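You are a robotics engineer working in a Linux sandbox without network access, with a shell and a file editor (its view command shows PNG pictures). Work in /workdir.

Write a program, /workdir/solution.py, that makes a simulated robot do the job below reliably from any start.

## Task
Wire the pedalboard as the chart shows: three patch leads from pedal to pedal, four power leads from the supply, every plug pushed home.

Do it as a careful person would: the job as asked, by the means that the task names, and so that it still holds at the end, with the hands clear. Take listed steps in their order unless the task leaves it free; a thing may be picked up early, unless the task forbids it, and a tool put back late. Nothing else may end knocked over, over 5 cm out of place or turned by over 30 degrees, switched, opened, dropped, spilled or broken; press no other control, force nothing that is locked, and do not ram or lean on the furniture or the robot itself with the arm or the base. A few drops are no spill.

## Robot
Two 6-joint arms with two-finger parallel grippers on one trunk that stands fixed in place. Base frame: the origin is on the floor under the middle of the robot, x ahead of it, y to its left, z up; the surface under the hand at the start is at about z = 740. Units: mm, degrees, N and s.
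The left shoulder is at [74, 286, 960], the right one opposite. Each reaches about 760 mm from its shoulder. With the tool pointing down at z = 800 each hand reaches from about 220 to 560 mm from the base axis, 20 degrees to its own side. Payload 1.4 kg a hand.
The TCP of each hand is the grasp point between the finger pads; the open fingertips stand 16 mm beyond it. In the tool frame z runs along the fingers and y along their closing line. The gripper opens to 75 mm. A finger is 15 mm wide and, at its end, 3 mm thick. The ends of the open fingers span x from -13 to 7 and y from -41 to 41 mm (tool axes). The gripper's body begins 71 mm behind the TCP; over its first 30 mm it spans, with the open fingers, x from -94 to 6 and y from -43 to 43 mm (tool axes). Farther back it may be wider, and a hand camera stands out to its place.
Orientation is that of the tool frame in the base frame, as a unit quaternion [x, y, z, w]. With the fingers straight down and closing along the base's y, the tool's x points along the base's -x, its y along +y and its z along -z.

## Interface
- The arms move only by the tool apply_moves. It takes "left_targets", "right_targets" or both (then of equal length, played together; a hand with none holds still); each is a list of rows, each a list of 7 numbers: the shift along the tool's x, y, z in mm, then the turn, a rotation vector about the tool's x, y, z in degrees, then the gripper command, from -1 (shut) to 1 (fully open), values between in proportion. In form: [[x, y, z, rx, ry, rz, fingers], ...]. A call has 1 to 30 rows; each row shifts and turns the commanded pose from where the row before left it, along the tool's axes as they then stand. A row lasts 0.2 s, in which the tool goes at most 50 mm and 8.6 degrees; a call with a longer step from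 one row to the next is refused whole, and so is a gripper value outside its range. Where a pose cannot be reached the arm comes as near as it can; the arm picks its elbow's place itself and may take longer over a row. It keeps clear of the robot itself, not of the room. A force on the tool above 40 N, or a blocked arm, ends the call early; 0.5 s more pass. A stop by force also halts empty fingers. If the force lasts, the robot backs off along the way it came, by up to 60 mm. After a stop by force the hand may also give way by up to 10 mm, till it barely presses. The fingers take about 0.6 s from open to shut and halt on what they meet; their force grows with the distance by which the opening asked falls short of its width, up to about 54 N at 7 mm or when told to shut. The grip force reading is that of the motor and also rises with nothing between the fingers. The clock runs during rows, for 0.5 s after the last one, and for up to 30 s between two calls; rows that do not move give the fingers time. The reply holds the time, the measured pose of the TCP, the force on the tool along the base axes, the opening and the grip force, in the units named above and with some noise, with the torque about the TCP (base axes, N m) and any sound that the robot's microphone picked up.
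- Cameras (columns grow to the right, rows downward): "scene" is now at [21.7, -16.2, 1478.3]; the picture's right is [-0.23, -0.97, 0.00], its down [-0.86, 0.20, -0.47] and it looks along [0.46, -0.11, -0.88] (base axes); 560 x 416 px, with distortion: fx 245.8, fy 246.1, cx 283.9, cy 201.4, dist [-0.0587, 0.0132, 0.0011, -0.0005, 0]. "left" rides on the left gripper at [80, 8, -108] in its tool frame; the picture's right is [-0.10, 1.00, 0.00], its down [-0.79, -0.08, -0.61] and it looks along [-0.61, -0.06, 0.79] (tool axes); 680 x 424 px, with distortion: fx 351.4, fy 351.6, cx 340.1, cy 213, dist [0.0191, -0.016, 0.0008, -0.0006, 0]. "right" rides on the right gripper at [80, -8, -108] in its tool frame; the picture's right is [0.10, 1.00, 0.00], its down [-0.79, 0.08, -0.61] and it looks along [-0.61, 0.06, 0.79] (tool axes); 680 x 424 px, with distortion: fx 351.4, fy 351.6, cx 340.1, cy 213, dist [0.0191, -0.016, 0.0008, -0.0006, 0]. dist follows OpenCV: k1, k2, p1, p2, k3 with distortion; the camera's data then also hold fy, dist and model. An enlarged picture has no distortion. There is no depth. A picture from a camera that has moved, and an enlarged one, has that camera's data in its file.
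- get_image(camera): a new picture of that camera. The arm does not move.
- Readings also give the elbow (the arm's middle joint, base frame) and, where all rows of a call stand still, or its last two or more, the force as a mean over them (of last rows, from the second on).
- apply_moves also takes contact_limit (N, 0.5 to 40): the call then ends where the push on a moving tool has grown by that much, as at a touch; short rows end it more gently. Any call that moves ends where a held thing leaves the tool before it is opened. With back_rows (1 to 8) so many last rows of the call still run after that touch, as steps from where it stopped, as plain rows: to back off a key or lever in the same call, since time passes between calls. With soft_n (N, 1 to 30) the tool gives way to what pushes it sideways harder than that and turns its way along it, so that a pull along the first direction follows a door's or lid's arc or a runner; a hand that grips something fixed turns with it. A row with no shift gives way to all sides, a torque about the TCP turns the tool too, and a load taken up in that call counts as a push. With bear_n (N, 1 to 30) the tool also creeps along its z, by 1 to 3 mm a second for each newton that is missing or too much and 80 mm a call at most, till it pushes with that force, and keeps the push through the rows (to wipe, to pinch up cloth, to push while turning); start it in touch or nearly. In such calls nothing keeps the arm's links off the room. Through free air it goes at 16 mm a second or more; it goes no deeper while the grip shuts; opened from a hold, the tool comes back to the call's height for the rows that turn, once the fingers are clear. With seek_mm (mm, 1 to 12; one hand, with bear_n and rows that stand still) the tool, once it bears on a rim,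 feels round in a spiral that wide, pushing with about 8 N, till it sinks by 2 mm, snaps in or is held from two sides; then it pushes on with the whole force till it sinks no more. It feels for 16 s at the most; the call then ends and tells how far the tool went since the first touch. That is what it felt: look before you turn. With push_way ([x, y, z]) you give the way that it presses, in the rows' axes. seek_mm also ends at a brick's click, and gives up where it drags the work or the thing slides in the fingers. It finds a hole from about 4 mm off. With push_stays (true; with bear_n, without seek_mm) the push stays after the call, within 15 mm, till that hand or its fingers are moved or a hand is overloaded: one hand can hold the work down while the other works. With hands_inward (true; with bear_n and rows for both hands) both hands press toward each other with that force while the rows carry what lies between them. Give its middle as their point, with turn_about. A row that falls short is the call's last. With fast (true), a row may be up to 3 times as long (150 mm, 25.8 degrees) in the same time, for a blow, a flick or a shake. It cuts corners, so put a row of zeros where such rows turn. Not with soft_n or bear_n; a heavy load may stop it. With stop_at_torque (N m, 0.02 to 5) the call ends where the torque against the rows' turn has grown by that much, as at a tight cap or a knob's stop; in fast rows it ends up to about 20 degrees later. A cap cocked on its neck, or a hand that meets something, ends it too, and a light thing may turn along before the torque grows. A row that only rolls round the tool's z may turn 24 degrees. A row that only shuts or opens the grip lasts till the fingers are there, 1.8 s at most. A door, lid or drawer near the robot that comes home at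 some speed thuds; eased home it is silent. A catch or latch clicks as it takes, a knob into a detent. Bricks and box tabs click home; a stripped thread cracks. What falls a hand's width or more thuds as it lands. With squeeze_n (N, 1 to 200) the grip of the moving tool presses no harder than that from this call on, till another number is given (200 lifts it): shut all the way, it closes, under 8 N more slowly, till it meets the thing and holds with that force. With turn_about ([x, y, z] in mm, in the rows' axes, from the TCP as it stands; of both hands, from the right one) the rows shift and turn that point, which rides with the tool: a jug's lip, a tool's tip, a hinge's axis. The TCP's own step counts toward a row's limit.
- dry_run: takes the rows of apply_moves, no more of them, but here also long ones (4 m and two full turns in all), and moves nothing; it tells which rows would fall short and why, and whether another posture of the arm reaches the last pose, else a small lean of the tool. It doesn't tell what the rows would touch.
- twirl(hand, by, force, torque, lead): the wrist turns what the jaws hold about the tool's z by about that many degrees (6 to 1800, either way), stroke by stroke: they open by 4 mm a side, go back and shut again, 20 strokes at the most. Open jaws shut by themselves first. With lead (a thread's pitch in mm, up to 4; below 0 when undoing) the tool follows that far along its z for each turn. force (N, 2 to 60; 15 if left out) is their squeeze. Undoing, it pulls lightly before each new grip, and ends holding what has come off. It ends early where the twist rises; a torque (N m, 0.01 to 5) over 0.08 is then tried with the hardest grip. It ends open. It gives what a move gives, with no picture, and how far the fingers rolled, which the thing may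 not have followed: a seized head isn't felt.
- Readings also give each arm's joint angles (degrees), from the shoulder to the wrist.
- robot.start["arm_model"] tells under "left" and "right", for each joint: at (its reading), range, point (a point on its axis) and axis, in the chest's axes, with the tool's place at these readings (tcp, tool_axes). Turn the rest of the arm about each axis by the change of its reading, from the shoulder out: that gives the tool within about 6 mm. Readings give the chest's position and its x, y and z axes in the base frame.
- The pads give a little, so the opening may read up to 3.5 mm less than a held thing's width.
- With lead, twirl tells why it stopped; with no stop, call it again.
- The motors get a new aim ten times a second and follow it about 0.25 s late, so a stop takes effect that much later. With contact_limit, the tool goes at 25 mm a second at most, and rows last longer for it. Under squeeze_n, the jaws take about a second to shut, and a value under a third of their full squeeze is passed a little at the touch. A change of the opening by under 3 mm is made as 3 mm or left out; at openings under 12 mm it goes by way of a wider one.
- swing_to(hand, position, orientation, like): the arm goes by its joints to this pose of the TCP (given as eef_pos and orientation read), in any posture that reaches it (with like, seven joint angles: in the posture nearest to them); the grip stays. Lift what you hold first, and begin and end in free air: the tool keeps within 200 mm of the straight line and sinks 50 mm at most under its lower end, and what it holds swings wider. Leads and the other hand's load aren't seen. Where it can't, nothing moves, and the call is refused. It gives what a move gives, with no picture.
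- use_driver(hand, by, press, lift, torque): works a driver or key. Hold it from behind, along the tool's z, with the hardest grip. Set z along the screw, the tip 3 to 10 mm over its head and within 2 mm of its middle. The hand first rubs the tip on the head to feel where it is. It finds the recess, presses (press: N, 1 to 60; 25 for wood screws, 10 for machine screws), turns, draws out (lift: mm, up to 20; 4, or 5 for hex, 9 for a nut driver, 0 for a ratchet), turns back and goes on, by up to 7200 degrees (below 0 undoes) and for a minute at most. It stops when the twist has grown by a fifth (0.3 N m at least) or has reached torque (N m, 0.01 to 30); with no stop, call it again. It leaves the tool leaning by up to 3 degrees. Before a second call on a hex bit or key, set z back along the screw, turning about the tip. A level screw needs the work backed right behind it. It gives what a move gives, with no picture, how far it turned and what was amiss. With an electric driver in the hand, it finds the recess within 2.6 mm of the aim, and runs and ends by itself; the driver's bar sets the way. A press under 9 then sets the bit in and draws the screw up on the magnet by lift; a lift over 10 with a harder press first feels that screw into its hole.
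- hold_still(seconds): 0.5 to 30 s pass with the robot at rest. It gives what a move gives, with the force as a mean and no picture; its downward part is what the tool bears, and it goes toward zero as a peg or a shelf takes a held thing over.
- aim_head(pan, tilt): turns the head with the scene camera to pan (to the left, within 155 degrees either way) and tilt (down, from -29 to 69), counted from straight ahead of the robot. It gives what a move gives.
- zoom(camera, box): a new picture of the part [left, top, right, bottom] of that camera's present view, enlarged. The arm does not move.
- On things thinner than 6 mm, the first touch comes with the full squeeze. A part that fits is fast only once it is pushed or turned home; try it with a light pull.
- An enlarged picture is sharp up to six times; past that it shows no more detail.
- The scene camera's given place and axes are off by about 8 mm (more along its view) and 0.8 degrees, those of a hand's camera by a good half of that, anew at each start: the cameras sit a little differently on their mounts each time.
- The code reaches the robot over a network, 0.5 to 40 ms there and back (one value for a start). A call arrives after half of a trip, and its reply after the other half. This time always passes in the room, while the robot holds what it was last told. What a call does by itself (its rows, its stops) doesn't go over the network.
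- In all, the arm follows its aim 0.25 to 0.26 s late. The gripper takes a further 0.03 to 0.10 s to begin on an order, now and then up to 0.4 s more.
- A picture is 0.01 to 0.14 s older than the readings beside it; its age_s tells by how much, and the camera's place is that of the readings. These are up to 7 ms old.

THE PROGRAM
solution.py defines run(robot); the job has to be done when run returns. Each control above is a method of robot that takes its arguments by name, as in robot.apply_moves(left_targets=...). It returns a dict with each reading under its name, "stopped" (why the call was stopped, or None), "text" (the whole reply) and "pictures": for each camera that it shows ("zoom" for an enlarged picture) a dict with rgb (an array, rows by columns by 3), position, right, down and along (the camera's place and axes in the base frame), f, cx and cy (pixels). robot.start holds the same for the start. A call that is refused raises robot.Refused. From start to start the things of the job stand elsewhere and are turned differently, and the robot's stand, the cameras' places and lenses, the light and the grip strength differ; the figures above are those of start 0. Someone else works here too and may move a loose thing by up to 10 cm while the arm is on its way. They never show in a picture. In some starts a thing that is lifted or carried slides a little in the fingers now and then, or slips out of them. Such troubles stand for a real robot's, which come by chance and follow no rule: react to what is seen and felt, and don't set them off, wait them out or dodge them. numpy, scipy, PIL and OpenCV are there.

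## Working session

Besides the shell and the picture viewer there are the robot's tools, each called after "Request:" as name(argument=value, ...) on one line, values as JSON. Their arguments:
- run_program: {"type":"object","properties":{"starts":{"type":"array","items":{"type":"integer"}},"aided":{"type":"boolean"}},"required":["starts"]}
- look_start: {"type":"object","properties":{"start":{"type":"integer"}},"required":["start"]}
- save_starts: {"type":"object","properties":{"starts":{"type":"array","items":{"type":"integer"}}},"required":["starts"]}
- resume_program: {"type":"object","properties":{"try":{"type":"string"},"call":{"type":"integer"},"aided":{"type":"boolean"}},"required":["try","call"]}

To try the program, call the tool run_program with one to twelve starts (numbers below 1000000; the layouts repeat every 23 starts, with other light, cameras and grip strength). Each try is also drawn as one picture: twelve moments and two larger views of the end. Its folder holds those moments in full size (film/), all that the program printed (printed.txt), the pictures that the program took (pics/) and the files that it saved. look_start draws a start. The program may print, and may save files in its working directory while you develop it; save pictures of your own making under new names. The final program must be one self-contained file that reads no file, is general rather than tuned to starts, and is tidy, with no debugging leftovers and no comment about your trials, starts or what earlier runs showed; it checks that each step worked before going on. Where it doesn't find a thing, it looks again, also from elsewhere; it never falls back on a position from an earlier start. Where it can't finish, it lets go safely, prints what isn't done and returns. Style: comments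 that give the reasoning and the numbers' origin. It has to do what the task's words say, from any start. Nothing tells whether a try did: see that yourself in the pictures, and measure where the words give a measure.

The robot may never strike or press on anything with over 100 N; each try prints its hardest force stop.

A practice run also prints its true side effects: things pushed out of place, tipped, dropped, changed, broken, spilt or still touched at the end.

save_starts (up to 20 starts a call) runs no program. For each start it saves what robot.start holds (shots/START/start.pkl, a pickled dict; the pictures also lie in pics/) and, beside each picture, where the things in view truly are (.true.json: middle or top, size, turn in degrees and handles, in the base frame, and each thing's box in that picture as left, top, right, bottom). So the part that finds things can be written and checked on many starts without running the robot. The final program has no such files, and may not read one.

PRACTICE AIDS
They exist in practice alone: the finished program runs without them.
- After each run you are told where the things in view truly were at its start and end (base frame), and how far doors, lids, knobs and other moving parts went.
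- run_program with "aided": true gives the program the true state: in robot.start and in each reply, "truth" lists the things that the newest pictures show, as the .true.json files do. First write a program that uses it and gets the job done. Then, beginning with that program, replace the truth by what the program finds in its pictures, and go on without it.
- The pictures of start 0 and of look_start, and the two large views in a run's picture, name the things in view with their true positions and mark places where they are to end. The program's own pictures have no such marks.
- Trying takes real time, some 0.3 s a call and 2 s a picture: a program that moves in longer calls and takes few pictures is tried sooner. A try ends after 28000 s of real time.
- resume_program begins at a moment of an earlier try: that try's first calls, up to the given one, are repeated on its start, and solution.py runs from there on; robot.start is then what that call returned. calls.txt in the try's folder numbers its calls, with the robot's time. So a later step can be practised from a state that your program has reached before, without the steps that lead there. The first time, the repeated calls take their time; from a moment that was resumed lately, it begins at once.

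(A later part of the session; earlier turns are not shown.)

```bash
cd /workdir/dev && cat p3.py
```

```text
# ---------------------------------------------------------------------------------------------
# Choosing what to do next. Costs are rough marks for risk: 0 is a plain case, 10 a poor one.

NEVER = 1000.
CARRY = 45.         # the TCP's height while it carries: the plug passes 25 mm over those in their sockets
HOVER = 45.         # from this high over a grasp the hand camera sees the whole plug past the fingers
STAGE = -72.        # the TCP's x where a plug comes down before its socket
# Ways to take a plug, each as (skew, lean, tilt): turned against it (the closing fingers set it
# straight), leaning away from the board or, below 0, from the robot's plate, and more upright,
# which lifts the camera over that plate.
STYLES = np.array([(skew, 0, tilt) for skew in (0, -8, 8, -16, 16) for tilt in (30, 20)]
                  + [(0, lean, tilt) for lean in (-25, -15, 15, 25) for tilt in (30, 20)]
                  + [(0, 0, 0), (0, 0, -20), (0, -20, 0), (0, 0, 45)], float)

Style = namedtuple('Style', 'skew lean tilt lift')            # skew is near 180 to take a plug backwards
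Grasp = namedtuple('Grasp', 'arm style aside')                # the hand comes down and goes up so far aside
Step = namedtuple('Step', 'cost lead plug grasp socket way')    # to a socket by a way, or laid down at its end


def opening_for(kind, skew):
    """5.5 mm to spare on each side, and more where the pads stand slantwise."""
    return kind.width + 11 + 15 * np.abs(np.sin(skew * RAD))


def grip_pose(kind, middle, heading, skew=0., lean=0., tilt=30., lift=0.):
    """The tool's pose that takes a plug. The fingers' lowest corner, 16.5 mm under the TCP, goes down
    to 0.7 mm over the plug's underside. Tilted by 30 degrees the pads' middle is 6.5 mm ahead of
    the TCP; at 20 degrees the fingers overhang more and have to stay farther from the pedal."""
    turned = heading + skew
    roll = -lean * np.sign(np.sin(turned * RAD))
    pads = middle + towards(heading) * (kind.body / 2 - kind.grip)
    ahead, height = np.interp(tilt, (-20, 20, 30, 45), (0, 8, 6.5, 9)), 17.2 - kind.width / 2 - ramp(tilt, 30, 45) + lift
    dip = (opening_for(kind, skew) / 2 - 2) * np.abs(np.sin(lean * RAD))      # a leaning hand's lower finger
    over = apply(about(EZ, turned) @ about(EX, roll), np.multiply.outer(height, EZ) - np.multiply.outer(ahead, EX))
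    return pads + over + np.multiply.outer(dip, EZ), posture(turned, tilt, roll)


def hand_outline(opening):
    """Points on the outside of the fingers, the gripper's body and the camera, in the tool's frame.
    A finger is a blade that grows forward (-x) and thicker from its tip."""
    points = [corners(np.linspace(front, 5.5, 2 + int((5.5 - front) / 12)), (-opening / 2 - thick, opening / 2 + thick), (z,))
              for z, front, thick in ((16, -6, 3), (8, -13, 5), (0, -20, 6.5), (-10, -30, 8), (-20, -41, 12),
                                      (-30, -51, 16), (-42, -70, 21), (-52, -75, 25))]
    points += [corners((-75, -35, 6), (-43, 0, 43), (-60, -85)), corners((65, 95), (-24, 24), (-103, -130))]
    return np.concatenate(points)


def socket_costs(arm, socket):
    """The cost of putting a plug into this socket, for each of the STYLES that it may be held in.
    A nearly straight elbow can't push well, and a push needs room in the wrist's range. Beyond
    the middle of the board an arm leaves the other one no way to hold the board."""
    kind, costs = TAKES[socket], np.full(len(STYLES), NEVER)
    for tilt in (30., 20.) if kind is PATCH else (30.,):      # a power plug is too short for 20 degrees
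        home, R = grip_pose(kind, np.array([-kind.body / 2, SOCKETS[socket], 0]), 0., tilt=tilt)
        q, margin = arm.solve(np.array([(STAGE, SOCKETS[socket], CARRY), home - (kind.pin + 9) * EX, home + 6 * EX]), R)
        if margin.min() > 2:
            costs[STYLES[:, 2] == tilt] = 8 * ramp(q[2, 2], 50, 10) + 2 * ramp(margin.min(), 12, 2)
    return costs + (arm.side * SOCKETS[socket] < 0) * (2.5 if kind is PATCH else 5)


def hits_board(p, R, opening, seated):
    """Whether the hand comes within 3 mm of the board's plate, pedals, knobs or plugs in their sockets."""
    x, y, z = np.moveaxis(p[..., None, :] + hand_outline(opening) @ back(R), -1, 0)
    hit = (x > -11) & (np.abs(y) < 318) & (z < -15)
    hit |= (np.abs(y) < 296) & (((x > -3) & (z < 25)) | ((x > 24) & (z < 46) & (np.abs(y) > 92)))
    for socket in seated:
        kind = TAKES[socket]
        hit |= (x > -kind.body - kind.relief - 8) & (np.abs(y - SOCKETS[socket]) < 11) & (z < 10)
    return hit.any(-1)


class Planner:
    """Weighs the possible steps on the table as one look shows it."""

    def __init__(self, arms, head, plan, leads, seated, misses):
        self.arms, self.plan, self.leads, self.seated, self.misses = arms, plan, leads, seated, misses
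        self.reach = {(arm, socket): socket_costs(arm, socket) for arm in arms for socket in TAKES if socket not in seated}
        # A finished lead is stiff enough to stand out from its sockets as an arch, 40 mm over the
        # table and at most 170 mm far. It is what shows of its colour there besides the loose leads.
        masks = {colour: ramp(mask, .45, .8) for colour, mask in plan.masks.items()}
        arches = np.zeros(plan.rgb.shape[:2], np.float32)
        for colour in {line.colour for line in CHART if set(line[1:]) <= set(seated)}:
            arch = masks[colour] * (np.abs(plan.places - (-95, 0, 0))[..., :2] < (75, 280)).all(-1)
            for lead in (lead for lead in leads if lead.colour == colour):
                plan.draw(arch, lead.course, 0, 11)
                for plug in lead.plugs:
                    plan.draw(arch, np.array([root(KIND[colour], plug), plug.middle + 8 * towards(plug.heading)]), 0, 19)
            arches = np.maximum(arches, arch)
        overhead = plan.read(cv2.blur(arches, (3, 3)), head.drop(plan.places * [1, 1, 0], plan.HEIGHT))
        self.room = np.minimum(cv2.distanceTransform(np.uint8(overhead < .5), cv2.DIST_L2, 5), 100)
        self.cables = np.max(list(masks.values()), 0) * (1 - cv2.dilate(arches, np.ones((3, 3))))
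        self.bodies = cv2.morphologyEx(self.cables, cv2.MORPH_OPEN, cv2.getStructuringElement(cv2.MORPH_ELLIPSE, (8, 8)))
        for lead in leads:        # bare metal has the table's grey, so the pins are drawn in
            kind = KIND[lead.colour]
            for plug in lead.plugs:
                plan.draw(self.bodies, plug.middle + np.outer([kind.body / 2 + 4, kind.body / 2 + kind.pin - 2], towards(plug.heading)), .6, 5)

    def under_arch(self, middle, heading):
        """1 if a plug that lies so, or the fingers round it, would hook an arch when lifted; 0 if surely not."""
        X = middle[..., None, :] + np.array([[-14], [0], [14]]) * towards(heading)[..., None, :]
        return ramp(self.plan.read(self.room, X).min(-1), 24, 6)

    def clutter(self, kind, middle, heading):
        """How much of where the two fingers come down is taken by cables, and by plugs."""
        spots = corners(np.linspace(-11, 11, 8) + kind.body / 2 - kind.grip, np.linspace(2.5, 9.5, 4) + kind.width / 2, (0,))
        X = middle[..., None, None, :] + np.array([spots, spots * [1, -1, 1]]) @ back(about(EZ, heading))[..., None, :, :]
        return [self.plan.read(image, X).mean(-1).max(-1) for image in (self.cables, self.bodies)]

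    def grasp_costs(self, arm, kind, middle, heading, backwards=False, seated=None):
        """For plugs that lie so, the cost of each of the STYLES, and the arm's posture in it."""
        middle = middle * [1, 1, 0] + (TABLE + kind.width / 2) * EZ
        p, R = grip_pose(kind, middle[:, None], heading[:, None], *(STYLES + [180 * backwards, 0, 0]).T)
        q, margin = arm.solve(p, R)
        margin = np.minimum.reduce([margin] + [arm.solve(p + (z - p[..., 2:]) * EZ, R, q)[1] for z in (10, CARRY)])
        blocked = (margin < 1.5) | hits_board(p, R, kind.width + 12, self.seated if seated is None else seated)
        cables, bodies = self.clutter(kind, middle, heading)
        cost = ((6 * cables + 25 * bodies + 3 * self.under_arch(middle, heading))[:, None] + np.abs(STYLES - STYLES[0]) @ [.12, .12, .04]
                + ramp(margin, 10, 0) + ramp(q[..., 2], 30, 5))
        return np.where(blocked, NEVER, cost), q

    def grasps(self, lead, plug, sockets=(None,), backwards=False):
        """Each arm's best way to take this plug for each of these sockets: (cost, grasp, socket, posture)."""
        kind, found = KIND[lead.colour], []
        # A patch plug is tall enough to be taken above a cable beside it.
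        lift = 2.5 if kind is PATCH and self.clutter(kind, plug.middle, plug.heading)[0] > .08 else 0.
        for arm in self.arms:
            (costs,), (q,) = self.grasp_costs(arm, kind, plug.middle[None], np.array([plug.heading]), backwards)
            # Something lies over a plug that shows badly; and what has failed may fail again.
            costs += 15 * max(.95 - plug.score, 0) + sum(4 if who is arm else 2 for who, where in self.misses
                                                         if norm(where - plug.middle) < 12)
            for socket in sockets:
                total = costs + self.reach.get((arm, socket), 0)
                i = total.argmin()
                if total[i] < NEVER:
                    style = Style(*STYLES[i] + [180 * backwards, 0, 0], lift)
                    cost, aside = self.way_in(arm, kind, plug, style)
                    found.append((total[i] + cost, Grasp(arm, style, aside), socket, q[i]))
        return found

    def way_in(self, arm, kind, plug, style):
        """Where the hand comes down, seen from the plug, and what that costs. To a plug under an
        arch it slides in from the side, and the fingers push the arch out of the way."""
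        if not self.under_arch(plug.middle, plug.heading):
            return 0, np.zeros(3)
        aside = np.multiply.outer(np.arange(0, 61, 10), towards(np.arange(0., 360, 30))).reshape(-1, 3)
        p, R = grip_pose(kind, plug.middle, plug.heading, *style)
        blocked = (arm.solve(p + aside + 7 * EZ, R)[1] < 1) | hits_board(p + aside + 7 * EZ, R, kind.width + 12, self.seated)
        costs = norm(aside) / 25 + 12 * self.under_arch(plug.middle + aside, plug.heading) + NEVER * blocked
        return costs.min(), aside[costs.argmin()]

    def finishing_costs(self, colour, first, middle, heading):
        """The cost of bringing a lead's last plug, lying so, to its socket. It has to turn in from
        the side of that socket, or the cable would cross itself in a tight loop."""
        second, costs = partner(first), np.full(len(middle), NEVER)
        for arm in self.arms:
            if self.reach[arm, second].min() < NEVER:
                cost = self.grasp_costs(arm, KIND[colour], middle, heading, seated=[*self.seated, first])[0]
                costs = np.minimum(costs, (cost + self.reach[arm, second]).min(1))
        return costs + np.where(onward(first) * wrap(heading) < -20, NEVER, 0)

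    @staticmethod
    def dragging(colour, plug, other, socket, style):
        """Ways to a socket for a patch plug, whose lead is too stiff to hang: straight there; or
        along the board, so that the rest trails towards the second socket; or first away from the
        board, which draws the rest into the open. With them, how each leaves the other plug."""
        kind, length, s = KIND[colour], CABLE[colour], onward(socket)
        start, end = np.array([min(plug.middle[0], STAGE), plug.middle[1], CARRY]), np.array([STAGE, SOCKETS[socket], CARRY])
        ways = np.array([[start, (2 * start + end) / 3, (start + 2 * end) / 3, end]]
                        + [[start, end + s * ahead * EY, end - s * beyond * EY, end]
                           for ahead, beyond in ((0, 70), (110, 0), (110, 60), (190, 70))]
                        + [[start, end - s * beyond * EY - 110 * EX, end - s * beyond * EY, end] for beyond in (0, 90)])
        headings = wrap(plug.heading + style.skew) * np.array([1, .7, .4, 0])
        poses = posture(headings, style.tilt, -style.lean * np.sign(headings[0]) * np.array([1, .5, 0, 0]))
        # The other plug is drawn along as by a string, and at the end the cable's stiffness swings it
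        # out. That of the short leads leaves it within 24 degrees of the socket's axis, turned by 38 at most.
        place, heading = np.tile(root(kind, other) * [1, 1, 0], (len(ways), 1)), np.full(len(ways), other.heading)
        anchor = outlet(socket)
        hands = [(hand * [1, 1, 0] - 10 * EX, 70) for i in range(3) for hand in np.linspace(ways[:, i], ways[:, i + 1], 20)]
        hands += [(hand, 36) for hand in np.linspace(hands[-1][0], anchor, 10)]
        for hand, height in hands:
            drawn = np.maximum(norm(place - hand) - .97 * np.sqrt(length ** 2 - height ** 2), 0)
            way = bearing(place - hand)
            place = place - towards(way) * drawn[:, None]
            heading = heading + wrap(way - heading) * (1 - np.exp(-drawn / 25))
        limp = ramp(length, 150, 300)
        place = anchor + towards(180 + np.clip(wrap(bearing(place - anchor) - 180), -24 - 56 * limp, 24 + 56 * limp)) * norm(place - anchor)[:, None]
        slack = ramp(norm(place - anchor) / length, .85, .55) * limp      # a slack cable lies anyhow
        heading = 180 + np.clip(wrap(heading - 180), -38 - 100 * limp, 38 + 100 * limp)
        return ways, poses, place + towards(heading) * (kind.body / 2 + kind.relief - 2), heading, slack

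    @staticmethod
    def hanging(colour, plug, other, socket, style):
        """Ways to a socket for a power plug. Its lead is lifted until it hangs, which draws it out
        from under any arch, and is let down over the arches, the other plug first. That one hangs
        65 mm behind the hand, tips over against the hand's way and stays as far as the cable lets it."""
        kind, length, s = KIND[colour], CABLE[colour], onward(socket)
        x, along, top = corners((-80, -105, -130), length * np.array([.15, .3, .45, .6]), (length + 10,)).T
        over, end = np.c_[x, SOCKETS[socket] + s * along, top], np.array([STAGE, SOCKETS[socket], CARRY])
        start = np.r_[plug.middle[:2], CARRY + 15]
        ways = np.stack(np.broadcast_arrays(start, np.array([min(start[0], -90), start[1], top[0]]), over, end), 1)
        headings = wrap(plug.heading + style.skew) * np.array([1, .4, 0, 0])
        # So high up the wrist reaches only with the hand more nearly level.
        poses = posture(headings, np.array([style.tilt, 52, 52, style.tilt]), -style.lean * np.sign(headings[0]) * np.array([1, 0, 0, 0]))
        chord = (over - 65 * EX + 12 * s * EY - outlet(socket)) * [1, 1, 0]
        share = np.minimum(norm(chord) / length, .9)
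        heading = bearing(chord) - s * 190 * (1 - share)       # the slack bows out, away from the board
        place = outlet(socket) + towards(bearing(chord)) * (share * length)[:, None]
        return ways, poses, place + towards(heading) * (kind.body / 2 + kind.relief - 2), heading, ramp(share, .75, .5)

    def starts(self, lead):
        """Steps that put a first plug of this loose lead in, weighed with the second to follow."""
        steps, travel = [], self.dragging if KIND[lead.colour] is PATCH else self.hanging
        sockets = [socket for line in CHART if line.colour == lead.colour and not set(line) & set(self.seated) for socket in line[1:]]
        # Leads with no plug beyond the reach of the arches to come should go first.
        hurry = 4 * min(ramp(np.hypot(plug.middle[0] / 170, plug.middle[1] / 290), 1.1, .9) for plug in lead.plugs)
        for plug in lead.plugs:
            other = next((p for p in lead.plugs if p is not plug), plug)
            for cost, grasp, socket, _ in self.grasps(lead, plug, sockets):
                start = plug._replace(middle=plug.middle + grasp.aside)
                ways, poses, middle, heading, slack = travel(lead.colour, start, other, socket, grasp.style)
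                # The other plug may lie 15 degrees off the forecast; at the worst it has to be laid anew.
                then = [self.finishing_costs(lead.colour, socket, middle, heading + off) for off in (-15, 15)]
                total = (cost + 4 - hurry + 10 * (other is plug) + norm(np.diff(ways[..., :2], axis=1)).sum(1) / 150
                         + np.minimum(then, 7).mean(0) + 3 * slack + 5 * self.under_arch(middle, heading)
                         + 10 * self.plan.read(self.plan.off_table, middle) + NEVER * (grasp.arm.solve(ways, poses)[1].min(1) < 1))
                i = total.argmin()
                steps.append(Step(total[i], lead, plug, grasp, socket, list(zip(ways[i], poses))))
                dbg.forecast[id(steps[-1].way)] = i, ways[i, 2, :2], middle[i, :2], wrap(heading[i])  #DBG
        return steps

    def finishes(self, lead):
        """Steps that put the last plug of this lead in."""
        return [Step(cost, lead, plug, grasp, socket, [(np.array([STAGE, SOCKETS[socket], CARRY]), posture(0., grasp.style.tilt))])
                for plug in lead.plugs if onward(lead.socket) * plug.heading > -20
                for cost, grasp, socket, _ in self.grasps(lead, plug, [partner(lead.socket)])]

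    def shifts(self, lead, plug, seated=None):
        """Steps that only lay this plug where it can be taken better."""
        kind = KIND[lead.colour]
        if lead.socket:       # on the curve that the cable takes by itself towards the second socket
            s = onward(lead.socket)
            off, share, bend = corners(np.arange(20, 71, 10), (.75, .85, .93), (10, 25, 40)).T
            heading = s * (180 - off - bend)
            middle = (outlet(lead.socket) + towards(s * (180 - off)) * (share * CABLE[lead.colour])[:, None]
                      + towards(heading) * (kind.body / 2 + kind.relief))
            then = self.finishing_costs(lead.colour, lead.socket, middle, heading)
            # The stiff cable of a short lead pushes a plug back that is laid far to the side.
            then += 4 * ramp(CABLE[lead.colour], 300, 150) * (ramp(off + bend, 60, 100) + ramp(share, .9, .7))
            turn = heading % 360 - plug.heading % 360
        else:
            x, dy, turn = corners(np.arange(-200, -60, 25), np.arange(-90, 91, 30), (-40, 0, 40)).T
            middle, heading = np.c_[x, np.clip(plug.middle[1] + dy, -300, 300), 0 * x], plug.heading + turn
            then = np.min([self.grasp_costs(arm, kind, middle, heading, seated=seated)[0].min(1) for arm in self.arms], 0)
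            then += np.abs(turn) / 40
        middle[:, 2] = TABLE + kind.width / 2
        cables, bodies = (self.plan.read(cv2.blur(image, (21, 21)), middle) for image in (self.cables, self.bodies))
        then += (10 * cables + 20 * bodies + 30 * self.under_arch(middle, heading) + 20 * self.plan.read(self.plan.off_table, middle)
                 + norm((middle - plug.middle)[:, :2]) / 150)
        steps = []
        for cost, grasp, _, q0 in self.grasps(lead, plug) + self.grasps(lead, plug, backwards=True):
            start = np.r_[plug.middle[:2], middle[0, 2]]
            p, R = grip_pose(kind, start, plug.heading, *grasp.style)
            p, R = middle + about(EZ, turn) @ (p - start), about(EZ, turn) @ R
            q, margin = grasp.arm.solve(p, R)
            margin = np.minimum(margin, grasp.arm.solve(p + (CARRY - p[:, 2:]) * EZ, R, q)[1])
            blocked = (margin < 2) | (np.abs(grasp.arm.turn(q0, q) - turn) > 90) | hits_board(p, R, kind.width + 12, self.seated)
            total = cost + 5 + then + np.where(blocked, NEVER, 0)
            i = total.argmin()
            steps.append(Step(total[i], lead, plug, grasp, None, [(p[i], R[i])]))
        return steps

    def steps(self):
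        """All steps that may come next, the best first."""
        def best():
            return min([step.cost for step in steps], default=NEVER)

        patches = [socket for socket, kind in TAKES.items() if kind is PATCH]
        due = POWER if set(patches) <= set(self.seated) else PATCH
        begun = [lead for lead in self.leads if lead.socket]
        loose = [lead for lead in self.leads if not lead.socket]
        steps = []
        if not self.seated:       # a power plug close under the patch sockets must come out first
            for lead in loose:
                for plug in lead.plugs if KIND[lead.colour] is POWER else ():
                    cost = min(self.grasp_costs(arm, POWER, plug.middle[None], np.array([plug.heading + turn]), seated=patches)[0].min()
                               for arm in self.arms for turn in (0, 180))
                    if cost == NEVER:
                        steps += [step._replace(cost=step.cost - 50) for step in self.shifts(lead, plug, patches)]
        for lead in begun:
            steps += self.finishes(lead)
            if best() > 5:
                steps += [step for plug in lead.plugs for step in self.shifts(lead, plug)]
        if best() > 20:       # two leads half in at once would be in each other's way, so that costs more
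            steps += [step._replace(cost=step.cost + 10 * len(begun)) for lead in loose if KIND[lead.colour] is due
                      for step in self.starts(lead)]
        if best() > 20:       # move a plug that is due, or one that crowds it
            wanted = [plug for lead in self.leads if KIND[lead.colour] is due for plug in lead.plugs]
            steps += [step._replace(cost=step.cost + 10) for lead in loose for plug in lead.plugs
                      if any(norm(plug.middle - other.middle) < 40 for other in wanted) for step in self.shifts(lead, plug)]
        return sorted((step for step in steps if step.cost < NEVER / 2), key=lambda step: step.cost)


def partner(socket):
    line, = (line for line in CHART if socket in line)
    return line.left if socket == line.right else line.right


def outlet(socket):
    """Where the cable leaves the plug in this socket."""
    return np.array([-TAKES[socket].body - TAKES[socket].relief, SOCKETS[socket], 0])


def onward(socket):
    """1 if this socket's partner is to the left of it, else -1."""
    return np.sign(SOCKETS[partner(socket)] - SOCKETS[socket])
```

```bash
cd /workdir/dev && cat p4.py
```

```text
# ---------------------------------------------------------------------------------------------
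# Doing it.

class Board:
    """The board's frame: where it stood in the base frame when first seen, and how it has slid since."""

    def __init__(self):
        self.origin, self.axes = np.zeros(3), np.eye(3)
        self.shift, self.turn = np.zeros(3), np.eye(3)

    def from_base(self, p, R):
        return ((p - self.origin) @ self.axes - self.shift) @ self.turn, self.turn.T @ self.axes.T @ R


Hold = namedtuple('Hold', 'kind middle axes')       # a held plug, in the tool's frame


def body_corners(kind, middle, axes, spare):
    l, w = kind.body / 2 + spare, kind.width / 2 + spare / 2
    return middle + corners((-l, l), (-w, w), (-w, w)) @ axes.T


class Job:
    def __init__(self, robot):
        self.robot, self.board = robot, Board()
        self.arms = [Arm(robot, self.board, name) for name in ('left', 'right')]
        self.seated = {}      # socket: how far its plug still stands out; 0 is home
        self.misses = []      # (arm, place) of the plugs with which a step failed
        self.head = None      # the scene camera's whole view, in the board's frame

    # Getting to know the board and the arms.

    def park(self, arm):
        """Beside the shoulder, out of the scene camera's view of the table."""
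        arm.go(self.board.from_base(np.array([170., 480 * arm.side, 1000]), posture(30. * arm.side)), swing=True)

    def scene(self, X):
        return View(self.robot.zoom(camera='scene', box=self.head.box(X))).at(self.head.p, self.head.R)

    def locate_board(self):
        for pan, tilt in ((0, 62), (0, 55), (15, 60), (-15, 60)):
            self.robot.aim_head(pan=pan, tilt=tilt)
            given = View(self.robot.get_image(camera='scene'))
            origin, axes, share = find_board(given)
            self.head = given.at((given.p - origin) @ axes, axes.T @ given.R)
            seen, marks, _ = resect(self.scene(corners((-10, 130), (-300, 300), (TABLE, 30))), 8, 1, (32, 10, 3))
            dbg.log('board', share, marks)  #DBG
            if marks >= 12:
                self.head = given.at(seen.p, seen.R)
                axes = given.R @ seen.R.T
                self.board.origin = np.r_[(given.p - axes @ seen.p)[:2], SOCKET_HEIGHT]
                self.board.axes = about(EZ, bearing(axes[:, 0]))
                return
        raise Miss('the pedalboard was not found')

    def calibrate(self, arm):
        """Looks at the board with the wrist turned different ways, which tells the errors apart."""
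        pictures, good = [], 0
        for x, y, z, heading, tilt in ((-40, 140, 150, 0, 10), (-120, 200, 70, -55, 25), (-50, 120, 50, 0, 25),
                                       (-170, 120, 30, 0, 3), (-130, 60, 70, 55, 25), (-150, 140, 60, 0, 35), (-90, 220, 110, -25, 20),
                                       (-90, 40, 110, 25, 20), (-100, 140, 80, 0, 30)):
            pose = np.array([x, y * arm.side, z], float), posture(heading * arm.side, tilt)
            if arm.solve(*pose)[1] < 8:
                continue
            arm.go(pose, swing=True)
            good += arm.look()[1] is not None
            pictures.append(arm.wide)
            if good >= 4 and len(pictures) >= 5 and arm.learn_fingertips(pictures):
                break
        self.park(arm)
        if good < 2:
            raise Miss(f'the {arm.name} hand camera did not see the board')

    def follow_board(self, shift, turn):
        turn = about(EZ, turn)
        self.board.shift, self.board.turn = self.board.shift + self.board.turn @ shift, self.board.turn @ turn
        self.head = self.head.at((self.head.p - shift) @ turn, turn.T @ self.head.R)

    def watch(self):
        """Two enlarged halves of the table from the head. If the board has moved, its frame follows."""
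        for _ in range(3):
            views = [self.scene(corners((-310, 16), ys, (TABLE, TOP))) for ys in ((-420, 12), (-12, 420))]
            slid = board_shift(views, 8)
            dbg.log('slid', slid)  #DBG
            if slid is None:      # it has been moved far: back to the paint
                given = View(self.robot.get_image(camera='scene'))
                origin, axes, _ = find_board(given)
                origin, axes = (origin - given.p) @ given.R @ self.head.R.T + self.head.p, self.head.R @ given.R.T @ axes
                self.follow_board(origin * [1, 1, 0], bearing(axes[:, 0]))
                continue
            if norm(slid[0]) + 4 * abs(slid[1]) > 1:       # 1 degree is 4 mm at the outer sockets
                self.follow_board(*slid)
            return [view.at(self.head.p, self.head.R) for view in views]
        raise Miss('the pedalboard is out of sight')

    def survey(self):
        """The table as it is now: its plan, and the leads that still have a loose end."""
        views = self.watch()
        plan = Plan(views, np.array([-320, -430]), np.array([20, 430]))
        leads = []
        for colour, kind in KIND.items():
            lines = [line for line in CHART if line.colour == colour and not set(line[1:]) <= set(self.seated)]
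            if not lines:
                continue
            in_sockets = [self.head.drop(np.array([-kind.body / 2, SOCKETS[socket], 0]), plan.HEIGHT) for socket in self.seated]
            plugs = [plug for plug in plan.plugs(colour) if all(norm(plug.middle - place) > 12 for place in in_sockets)]
            found = []
            for socket in (socket for line in lines for socket in line[1:] if socket in self.seated):
                start = self.head.drop(np.array([2 - kind.body - kind.relief, SOCKETS[socket], 0]), plan.HEIGHT)
                steps = plan.follow(colour, start, 180., CABLE[colour] + 45)
                found += [(*plan.join(steps, colour, plug), socket, [plug]) for plug in plugs]
            for i, plug in enumerate(plugs[:-1]):
                steps = plan.follow(colour, root(kind, plug), plug.heading + 180, CABLE[colour] + 45)
                found += [(*plan.join(steps, colour, other), None, [plug, other]) for other in plugs[i + 1:]]
            # A lead with one end hidden is still a lead, but only for want of a whole one.
            found += [(40 + 30 * (1.2 - plug.score), np.zeros((0, 3)), None, [plug]) for plug in plugs if plug.score > .9]
            taken, loose = [], sum(not set(line) & set(self.seated) for line in lines)
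            for cost, course, socket, ends in sorted(found, key=lambda lead: lead[0]):
                if cost < 50 and (socket or loose) and not any(end is other for end in [*ends, socket] if end for other in taken):
                    leads.append(Lead(colour, ends, socket, course))
                    dbg.log(' lead', colour, socket, round(cost), [(p.middle[:2].round(), round(p.heading), round(p.score, 2)) for p in ends])  #DBG
                    taken += [*ends, socket]
                    loose -= socket is None
        dbg.survey(self, plan, leads, views)  #DBG
        return plan, leads

    # Taking a plug and laying it down.

    def measure(self, arm, kind, middle, axes, spread, turn):
        """The edge fit of a plug that lies or sits near this pose; also the camera's view."""
        p, R = arm.pose()
        view = arm.in_room(arm.zoom((body_corners(kind, middle, axes, 7) - p) @ R))
        return *fit_plug(view, kind, middle, axes, spread, turn), view

    def take(self, colour, plug, grasp):
        arm, kind = grasp.arm, KIND[colour]
        lying = TABLE + kind.width / 2
        p, R = grip_pose(kind, np.r_[plug.middle[:2], lying], plug.heading, *grasp[1:])
        arm.width = opening_for(kind, grasp.skew)
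        arm.go((np.r_[p[:2], 70], R), (p + HOVER * EZ, R), swing=True)
        view = arm.look()[0]
        plan = Plan([view], plug.middle - 60, plug.middle + 60)
        near = [other for other in plan.plugs(colour)
                if norm(other.middle - plug.middle) < 25 and abs(wrap(other.heading - plug.heading)) < 25]
        dbg.hover(plan, plug, near)  #DBG
        if not near:
            raise Miss('it no longer lies where it was seen')
        # In this slanting view a plug's outline seems 4 mm farther off than its body is.
        guess = min((other.middle - 4 * towards(heading_of(R)) for other in near), key=lambda at: norm(at - plug.middle))
        middle, axes, strength, view = self.measure(arm, kind, view.drop(guess, lying), about(EZ, plug.heading), (3, 1.5, 5), (12, 5, 5))
        dbg.log('  hover', (middle - plug.middle) @ about(EZ, plug.heading), (middle - guess) @ about(EZ, plug.heading), 'z', middle[2] - lying, rotv(about(EZ, -plug.heading) @ axes) / RAD, strength)  #DBG
        if 0 < middle[2] - lying < 2.5:     # it lies on the table: better to touch that than to grip too high
            middle = view.drop(middle, lying)
        return self.close_on(arm, kind, middle, axes, grasp)

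    def close_on(self, arm, kind, middle, axes, grasp):
        heading = bearing(axes[:, 0])
        p, R = grip_pose(kind, middle, heading, *grasp[1:])
        q, margin = arm.solve(p, R, arm.q)
        if margin < 1:        # the last joint is at its limit: stay a little more askew
            R = about(EZ, -arm.side * np.sign(q[5]) * (1 - max(margin, -8))) @ R
        arm.send(arm.line(arm.aim, p + 19 * EZ, R))
        arm.settle(p + 14 * EZ, R, 2, 3)
        left = arm.settle(p, R, 1.5, 2)
        dbg.log('  down', left @ about(EZ, heading), arm.reply[arm.name + '_force'])  #DBG
        if left[2] < -4.5:
            raise Miss('a finger came down on something')
        arm.grip(0)
        dbg.log('  grip', arm.opening, (arm.pose()[0] - p) @ about(EZ, heading))  #DBG
        if not kind.width - 2.5 < arm.opening < kind.width + 1:       # the pads give about 1 mm
            raise Miss(f'the fingers closed at {arm.opening:.1f} mm, not on the plug alone')
        p, R = arm.pose()
        along = axes[:, 0] @ R * [1, 0, 1]
        along /= norm(along)
        across = EY * -np.sign(along[0])
        return Hold(kind, (middle - p) @ R * [1, 0, 1], np.array([along, across, np.cross(along, across)]).T)

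    def check_hold(self, arm, hold):
        """Measures the plug between the fingers; their flat pads leave it free only in their plane."""
        if arm.opening < hold.kind.width - 2.5:
            raise Miss('the plug has slipped out')
        view = arm.in_tool(arm.zoom(body_corners(*hold, 7)))
        middle, axes, strength = fit_plug(view, *hold, (2, .7, 2), (1.5, 4, .7))
        dbg.log('  hold', (middle - hold.middle) @ hold.axes, rotv(hold.axes.T @ axes) / RAD, strength, 'at', middle @ posture(0.).T, arm.opening)  #DBG
        return Hold(hold.kind, middle, axes)

    def let_go(self, arm, kind):
        arm.grip(kind.width + 9)
        p, R = arm.pose()
        arm.go((p + 20 * EZ, R), (np.r_[p[:2], CARRY + 10], R))

    def lay(self, arm, kind, p, R):
        """Sets the held plug down with the tool in this pose."""
        arm.go((np.r_[p[:2], CARRY], R), (p + 10 * EZ, R))
        arm.settle(p + EZ, R, 2, 1)
        self.let_go(arm, kind)

    # Putting a plug in.

    @staticmethod
    def aligned(hold):
        """The pin's tip in the tool's frame, and the tool's axes that point the pin into the board."""
        along = posture(0.) @ hold.axes[:, 0]
        return hold.middle + hold.axes[:, 0] * (hold.kind.body / 2 + hold.kind.pin), rotm(np.cross(along, EX)) @ posture(0.)

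    def sight(self, arm, socket):
        """Where the arm has to reckon this socket's mouth, by what its own camera shows."""
        mouth = SOCKETS[socket] * EY
        for again in (False, True):
            view, seen = arm.look()
            if seen:
                target = view.p + view.R @ seen.R.T @ (mouth - seen.p)
                dbg.log('  target', target - mouth)  #DBG
                if again or norm(target - mouth) < 3:
                    return target
            if not again:
                self.watch()
        raise Miss(f'the hand camera does not see {socket}')

    def insert(self, arm, hold, socket):
        """From above the socket, with a plug in the hand, until it is in."""
        # The mouth guides a pin from 2 mm off. The height is the least sure, so after a miss that
        # is varied first.
        for i, (dy, dz) in enumerate(((0, 0), (0, 0), (0, -1.6), (0, 1.6), (1.6, 0), (-1.6, 0), (0, -3.2), (0, 3.2))):
            if i in (0, 1, 4):
                mouth = self.sight(arm, socket)
            hold = self.check_hold(arm, hold)
            tip, R = self.aligned(hold)
            target = mouth + (0, dy, dz)
            if i == 0:
                arm.go((target + (-16, 0, 18) - R @ tip, R), (target - 9 * EX - R @ tip, R))
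            arm.settle(target - 5.5 * EX - R @ tip, R, 1.5, 3)
            for depth in (-4, -2.5, -1):      # small steps, in which no joint has to turn back
                arm.nudge(target + depth * EX - R @ tip, R)
                dbg.log('     step', depth, arm.pose()[0] + arm.pose()[1] @ tip - target)  #DBG
            dbg.mark(self, arm, hold, target, socket)  #DBG
            if self.push(arm, hold, target, socket):
                return
            arm.go((target - 8 * EX - R @ tip, R))
        raise Miss(f'the pin did not find {socket}')

    def hold_board(self, arm, socket):
        """Presses on the supply's bare top with 25 N, at least 150 mm from the other hand, and as
        upright as the arm's reach allows."""
        point = np.array([25, np.clip(SOCKETS[socket] + 190 * arm.side, -45, 45), TOP])
        R = posture(bearing(point - arm.model(arm.q)[2][0]), np.arange(10., 60, 5))
        p = point - R @ [5, 0, 16]
        q, margin = arm.solve(p + 60 * EZ, R)
        i = np.argmax((margin > 8) & (q[:, 2] > 35))
        arm.width = 0
        arm.go((p[i] + 60 * EZ, R[i]), (p[i] + 8 * EZ, R[i]), swing=True)
        arm.send([arm.pressing(p[i], R[i], point, force * np.array([-.25, 0, -1])) for force in (0, 0, 5, 10, 15, 20, 25)])
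        dbg.log('  holding', 10 + 5 * i, arm.pose(True)[0] - p[i], arm.reply[arm.name + '_force'])  #DBG

    def push(self, arm, hold, mouth, socket):
        """Pushes the plug in, harder and harder, until it snaps home. False if it misses the hole.

        The push is level, since any side force jams the pin. Each push eases off again, for the
        robot takes a lasting one for a blocked arm."""
        kind, (tip, R) = hold.kind, self.aligned(hold)
        lag, snaps = arm.aim - arm.q, arm.snaps

        def press(ahead, *forces):
            try:
                arm.send([lag + arm.pressing(mouth + (depth + ahead) * EX - R @ tip, R, mouth, force * EX) for force in forces])
            except Miss:      # the robot has stopped the push, which leaves the plug where it is
                pass
            p, Q = arm.pose(pushing=True)
            dbg.log('    F', max(forces), p + Q @ tip - mouth, rotv(Q @ R.T) / RAD, arm.reply[arm.name + '_force'])  #DBG
            return (p + Q @ tip - mouth)[0]

        # The board slides by turning about its far end, 280 mm from its middle: from 16 N on at the
        # outer patch sockets. At 13.5 N there the other hand comes to hold it. At the supply it has
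        # no room, but there the board takes the most.
        y = SOCKETS[socket]
        limit = 28 if abs(y) < 80 else 13.5 * (280 + SOCKETS['DRIVE OUT']) / (280 + abs(y))
        helper, = (other for other in self.arms if other is not arm)
        p, Q = arm.pose()
        depth, force, helped = (p + Q @ tip - mouth)[0], 1.5, False
        entered = 2 + kind.pin / 5        # a pin that stops short of this stands on the rim
        for _ in range(40):
            before, depth = depth, press(5, *([force] * 2 if force < 6 else [force - 4, *[force] * 4, force - 5, 3]))
            if arm.snaps > snaps:
                depth = press(3, *[.6 * force] * 3, 3)
                break
            if depth > kind.pin + 5 or (force >= 7 and before + 1 > depth < entered):
                break     # the board has slid, or the plug in the fingers; or it has missed
            if depth > before + (1 if force == limit else 2.5):
                continue
            if force == limit:
                if helped or arm.side * y < 80:       # the other arm can't cross this one
                    break
                helped, limit = True, 33
                try:
                    self.hold_board(helper, socket)
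                except Miss as why:
                    print(f'holding the board: {why}')
                    break
            force = min(force + 3, limit)
        press(0, 1.5, 0, 0)
        dbg.log('  pushed', socket, arm.snaps > snaps, force, depth)  #DBG
        if arm.snaps > snaps or depth >= entered:
            self.seated[socket] = 0 if arm.snaps > snaps else max(kind.pin - depth, 3)
        if helped:
            self.withdraw(helper)
        return socket in self.seated

    def gap(self, arm, socket):
        """How far the plug in this socket stands out. Its body sinks 1 mm into the socket's rim."""
        kind, expected = TAKES[socket], self.seated[socket]
        home = np.array([1 - kind.body / 2, SOCKETS[socket], 0])
        middle, axes, strength, view = self.measure(arm, kind, home - expected * EX, np.eye(3), (2.5, .7, 2.5), (10, 2, 1.5))
        dbg.log('  seat', socket, middle - home, view.drop(middle, 0) - home, rotv(axes) / RAD, strength)  #DBG
        return (home - view.drop(middle, 0))[0]

    def push_home(self, arm, socket):
        """Takes hold of a plug that stands out of its socket, and pushes it home."""
        kind = TAKES[socket]
        grasp = Grasp(arm, 0., 0., STYLES[socket_costs(arm, socket).argmin(), 2], 0.)
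        p, R = grip_pose(kind, np.array([-kind.body / 2 - self.seated[socket], SOCKETS[socket], 0]), 0., *grasp[1:])
        arm.width = opening_for(kind, 0)
        arm.go((np.r_[p[:2], 70], R), (p + HOVER * EZ, R), swing=True)
        mouth = self.sight(arm, socket)
        gap = np.clip(self.gap(arm, socket), 0, kind.pin)
        try:
            hold = self.close_on(arm, kind, mouth - (kind.body / 2 + gap) * EX, np.eye(3), grasp)
        except Miss:
            if arm.opening < 3:       # the plug has fallen out
                del self.seated[socket]
            raise
        p, R = arm.pose()
        self.push(arm, hold, (p + R @ self.aligned(hold)[0]) * [0, 1, 1] + mouth * EX, socket)
        self.let_go(arm, kind)
        if self.seated[socket] and gap < 1:       # it looks home and goes no farther
            self.seated[socket] = 0

    def inspect(self):
        """Looks at all plugs from close by, and notes those that no longer are home."""
        for arm in self.arms:
            arm.width = 75
            for y in (208 * arm.side, 76 * arm.side):
                arm.go((np.array([-45, y, 65]), posture(0.)), swing=True)
                bare = find_marks(arm.look()[0], 3)[0]
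                for socket in [socket for socket in self.seated if abs(SOCKETS[socket] - y) < 62]:
                    if (norm(bare - SOCKETS[socket] * EY) < 1).any():       # the socket's ring shows
                        self.seated[socket] = 3
                    elif (gap := self.gap(arm, socket)) > 2.5:
                        self.seated[socket] = gap
            self.park(arm)

    # The whole job.

    def perform(self, step):
        arm = step.grasp.arm
        hold = self.take(step.lead.colour, step.plug, step.grasp)
        p, R = arm.pose()
        if step.socket is None:
            arm.go((np.r_[p[:2], CARRY], R))
            self.lay(arm, hold.kind, *step.way[0])
            return
        arm.go((p + 25 * EZ, R))
        hold = self.check_hold(arm, hold)
        arm.go((np.r_[p[:2], CARRY], R), *step.way)
        self.insert(arm, hold, step.socket)
        self.let_go(arm, hold.kind)

    def withdraw(self, arm):
        p, R = arm.pose()
        arm.send(arm.arc(arm.aim, arm.solve(np.r_[p[:2], max(p[2] + 10, 80)], R, arm.q)[0]))
        self.park(arm)

    def put_down(self, arm):
        """Lays a held plug down close by, for its stiff cable would push other leads off the table
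        if it were drawn back."""
        p, R = arm.pose()
        places = [(np.array([min(p[0], x), p[1], TABLE + 18]), about(EZ, turn) @ R)
                  for turn in (0, 30, -30, 60, -60) for x in (STAGE, STAGE - 40)]
        for place, Q in places:
            if arm.solve(place, Q, arm.q)[1] > 1 and not Planner.hits_board(place, Q, 22, self.seated):
                arm.go((np.r_[place[0], p[1:]], R))
                return self.lay(arm, PATCH, place, Q)

    def recover(self, arm, in_socket=False):
        """After a miss: frees the hand, and clears the table of both arms."""
        for attempt in range(3):
            try:
                if arm.width == 0 and arm.opening > 3 and arm.pose()[0][2] > TABLE + 28 and not in_socket and attempt == 0:
                    self.put_down(arm)
                arm.grip(max(arm.width, 22))
                for each in self.arms:
                    if each.pose()[0][2] < 150:
                        self.withdraw(each)
                return
            except Miss as why:
                print(f'{arm.name} arm: {why}')
        raise Miss(f'the {arm.name} arm is stuck')

    def wire(self):
        for arm in self.arms:
            self.park(arm)
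        self.locate_board()
        for arm in self.arms:
            self.calibrate(arm)
        self.work()

    def work(self):
        pushes, inspected = [], False
        for _ in range(60):
            dbg.checkpoint(self)  #DBG
            socket = next((socket for socket, gap in self.seated.items() if gap and pushes.count(socket) < 3), None)
            if socket:
                pushes.append(socket)
                arm = min(self.arms, key=lambda arm: socket_costs(arm, socket).min() - np.sign(arm.side * SOCKETS[socket]) * 5)
                try:
                    self.watch()
                    self.push_home(arm, socket)
                    self.park(arm)
                except Miss as why:
                    print(f'{socket}: {why}')
                    dbg.log('MISS', why)  #DBG
                    self.recover(arm, True)
            elif len(self.seated) < len(TAKES):
                plan, leads = self.survey()
                steps = Planner(self.arms, plan, leads, self.seated, self.misses).steps()
                if not steps:
                    raise Miss('no loose plug can be taken')
                step, arm, inspected = steps[0], steps[0].grasp.arm, False
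                dbg.step(self, steps)  #DBG
                try:
                    self.perform(step)
                    self.park(arm)
                except Miss as why:
                    print(f'{step.lead.colour} plug: {why}')
                    dbg.log('MISS', why)  #DBG
                    self.misses.append((arm, step.plug.middle))
                    self.recover(arm, step.socket in self.seated)
            elif not inspected:
                self.inspect()
                inspected = True
            else:
                return


def run(robot):
    job = Job(robot)
    job = dbg.begin(job)  #DBG
    try:
        job.wire()
    except Miss as why:
        print(f'Stopped: {why}')
    open_sockets = [socket for line in CHART for socket in line[1:] if job.seated.get(socket) != 0]
    print('Not done: ' + ', '.join(open_sockets) if open_sockets else 'All seven leads are in.')
    dbg.end(job)  #DBG
```

```bash
cd /workdir/dev && cat dbg.py build.sh ed.py; ls; cat x6.py
```

```text
"""Recording for development only."""
import pickle, time, copy, os, sys, numpy as np, cv2
np.set_printoptions(precision=1,suppress=True,linewidth=220,legacy='1.25')
lags=[]; ON=False; forecast={}; N=[0]; T0=time.time(); F=None; CALLS=[0]; NOW=[0]; RESUME=None; STOP=99; ROUND=[0]
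def fmt(a):
    if isinstance(a,(float,np.floating)): return '%.2f'%a
    if isinstance(a,(list,tuple)): return '('+' '.join(map(fmt,a))+')'
    if isinstance(a,np.ndarray): return '['+' '.join('%.1f'%x for x in a.ravel())+']'
    return str(a)
def log(*a):
    s=' '.join(map(fmt,a))
    if F: F.write(s+'\n'); F.flush()
    elif not ON: print(s)
def pack(v):
    v=copy.copy(v); v.rgb=cv2.imencode('.png',v.rgb)[1]; return v
def unpack(v):
    v=copy.copy(v); v.rgb=cv2.imdecode(v.rgb,1); return v
def save(tag,x):
    if not ON: return
    N[0]+=1; pickle.dump(x,open('d%03d_%s.pkl'%(N[0],tag),'wb')); log('   <d%03d>'%N[0])
class Rec:
    def __init__(s,r): s.r=r; s.start=r.start; s.Refused=r.Refused
    def __getattr__(s,n):
        def f(**k):
            CALLS[0]+=1; r=getattr(s.r,n)(**k); NOW[0]=r.get('t',NOW[0]); return r
        return f
def attach(job,robot):
    job.robot=robot
    for a in job.arms: a.robot=robot
def begin(job):
    global ON,F
    ON=True; F=open('log.txt','w'); robot=Rec(job.robot)
    if RESUME:
        job,CALLS[0]=pickle.load(open(RESUME,'rb')); job.wire=job.work
    attach(job,robot); return job
def end(job): log('END calls',CALLS[0],'t',NOW[0],'real',time.time()-T0,'cpu',time.process_time()); print('calls',CALLS[0],'real',round(time.time()-T0))
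def checkpoint(job):
    if not ON: return
    ROUND[0]+=1
    r=job.robot; attach(job,None); w=job.__dict__.pop('wire',None)
    for a in job.arms: a.reply={k:v for k,v in a.reply.items() if k!='pictures'}
    pickle.dump((job,CALLS[0]),open('ck%03d.pkl'%CALLS[0],'wb')); attach(job,r)
    log('== round',ROUND[0],'call',CALLS[0],'t',NOW[0],'real',time.time()-T0)
    if ROUND[0]>STOP: raise sys.modules[type(job).__module__].Miss('debug stop')
def mark(job,*a):
    if not ON: return
    r=job.robot; attach(job,None); w=job.__dict__.pop('wire',None)
    for x in job.arms: x.reply={k:v for k,v in x.reply.items() if k!='pictures'}
    pickle.dump((job,CALLS[0],a),open('mk%03d.pkl'%CALLS[0],'wb')); attach(job,r); log('  mark',CALLS[0])
def load(robot,f):
    global ON,F
    ON=True; F=open('log.txt','w'); job,CALLS[0],a=pickle.load(open(f,'rb')); attach(job,Rec(robot)); return (job,*a)
def reply(r):
    x=[l for l in r['text'].split('\n') if l and not l.startswith(('left','right','t:','chest','head')) and (r['stopped'] or not l.startswith('(stops so') or 'heard' in l)]
    x=[l for l in x if r['stopped'] or not l.startswith('stops so')]+[l for l in r['text'].split('\n') if 'reach' in l]
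    if x: log('  !',x)
def fit(view,*a): save('fit',(pack(view),*a)) if ON else None
def hover(plan,plug,near):
    log('  near',[((p.middle-plug.middle)[:2],p.heading-plug.heading,p.score) for p in near]); save('hover',(plan.rgb,plan.low,plug,near))
def push(force,tip,rot,arm): log('    F',force,tip,rot,np.array(arm.reply[arm.name+'_force']))
def survey(job,plan,leads,views):
    if not ON: return
    save('survey',([pack(v) for v in views],dict(job.seated),leads))
    im=plan.rgb[...,::-1].copy()
    for l in leads:
        for p in l.course[::2]:
            i,j=np.round(p[:2]-plan.low).astype(int)
            if 0<=i<im.shape[0] and 0<=j<im.shape[1]: im[i,j]=(0,255,0)
        for p in l.plugs:
            a=(p.middle[:2]-plan.low)[::-1]; d=np.array([np.sin(np.radians(p.heading)),np.cos(np.radians(p.heading))])
            cv2.line(im,tuple(map(int,a)),tuple(map(int,a+d*22)),(255,0,255),1)
    cv2.imwrite('plan%02d.png'%ROUND[0],im[::-1,::-1])
def step(job,steps):
    for s in steps[:3]:
        log(' step' if s is steps[0] else '    or',s.cost,s.lead.colour,s.plug.middle[:2],s.plug.heading,s.grasp.arm.name,s.grasp.style,s.grasp.aside[:2],s.socket,(s.way[-1][0],np.degrees(np.arctan2(-s.way[-1][1][0,1],s.way[-1][1][1,1]))) if s.socket is None else forecast.get(id(s.way),''))
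    forecast.clear()
#!/bin/bash
# build.sh [python lines for the dev wrapper]  |  build.sh final
cd /workdir; cat dev/p1.py dev/p2.py dev/p3.py dev/p4.py > dev/main.py
if [ "$1" = final ]; then grep -v '#DBG$' dev/main.py > solution.py
else printf "import sys; sys.path.insert(0,'/workdir/dev')\nimport dbg\n$1\nfrom main import run\n" > solution.py; fi
def sub(f,a,b):
    f='/workdir/dev/'+f; s=open(f).read(); assert s.count(a)==1,(f,s.count(a),a); open(f,'w').write(s.replace(a,b))
def between(f,a,b,new):
    f='/workdir/dev/'+f; s=open(f).read(); assert s.count(a)==1,(f,s.count(a),a); i=s.index(a); j=s.index(b,i) if b else len(s); open(f,'w').write(s[:i]+new+s[j:])
__pycache__
arm.py
ba1.pkl
ba1.py
build.sh
cal1.pkl
cal1.py
cal2.pkl
cal2.py
cal3.py
cal4.py
dbg.py
ed.py
edge.py
find.py
frame.pkl
kin.py
lab.py
lay.pkl
lib.py
m1.png
m2.png
main.py
mont.py
off.py
ortho.py
p1.py
p1.v2
p2.bak
p2.py
p2.v2
p3.bak
p3.py
p3.v2
p4.bak
p4.py
p4.v2
rec.py
sc.py
t1.py
t10.py
t11.py
t12.py
t13.py
t14.py
t15.py
t16.py
t2.py
t3.py
t4.py
t5.py
t6.py
t7.py
t8.py
t9.py
trk.py
x1.py
x2.py
x3.py
x4.py
x5.py
x6.py
import numpy as np, pickle, dbg, cv2
from main import *
def run(robot):
    dbg.ON=True; dbg.F=open('log.txt','w')
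    job,dbg.CALLS[0]=pickle.load(open('/workdir/runs/036_start0/ck027.pkl','rb')); dbg.attach(job,dbg.Rec(robot))
    L,Rr=job.arms; n=[0]
    Rr.go((np.array([-130,-150,110.]),posture(90.,45.)),swing=True)
    def far(tag,colour,arm):
        r=job.robot.get_image(camera='right'); n[0]+=1; cv2.imwrite('s%02d.png'%n[0],r['pictures']['right']['rgb'][...,::-1])
        T=r['truth']; T=T['things'] if isinstance(T,dict) else T
        if n[0]==1: print(str(T)[:700])
        ps=[(job.board.from_base(np.array(t['centre']),np.eye(3))[0]) for t in T if colour in t['name'] and 'plug' in t['name']]
        print(n[0],tag,'tcp',arm.pose()[0],'lag',arm.model(arm.aim)[0]-arm.model(arm.q)[0],[p.round() for p in ps])
    for colour,ys,tops in (('black',243,(120,180,240)),('white',137,(90,140,190))):
        Rr.go((np.array([-130,-330,160.]),posture(40.,30.)),swing=True); job.park(Rr)
        plan,leads=job.survey()
        P=Planner(job.arms,plan,leads,job.seated,job.misses)
        c,g,plug=min(((c,g,p) for l in leads if l.colour==colour for p in l.plugs for c,g,_,_ in P.grasps(l,p) if g.arm is L and p.middle[1]>150),key=lambda x:x[0])
        Rr.go((np.array([-130,-190,110.]),posture(90.,45.)),swing=True)
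        hold=job.take(colour,plug,g); p,R=L.pose()
        L.go((np.r_[p[:2],CARRY],R))
        for z in tops:
            L.go((np.array([-120,ys-40.,z]),posture(0.))); far('hang %d'%z,colour,L)
        for x0,dy,h in ((-110,-60,0),(-110,-130,0),(-110,-200,0),(-130,-130,-60)):
            try:
                L.go((np.array([x0,ys+dy*.5,tops[-1]]),posture(0.)),(np.array([x0,ys+dy,tops[-1]]),posture(float(h))))
                L.go((np.array([STAGE,ys,CARRY]),posture(0.)),(np.array([-45,ys,13.]),posture(0.))); far('laid %s'%((x0,dy,h),),colour,L)
                L.go((np.array([STAGE,ys,CARRY]),posture(0.)))
            except Miss as e: print(e)
        job.lay(L,POWER,np.array([-70,ys+40.,TABLE+13]),posture(0.)); job.park(L)
```

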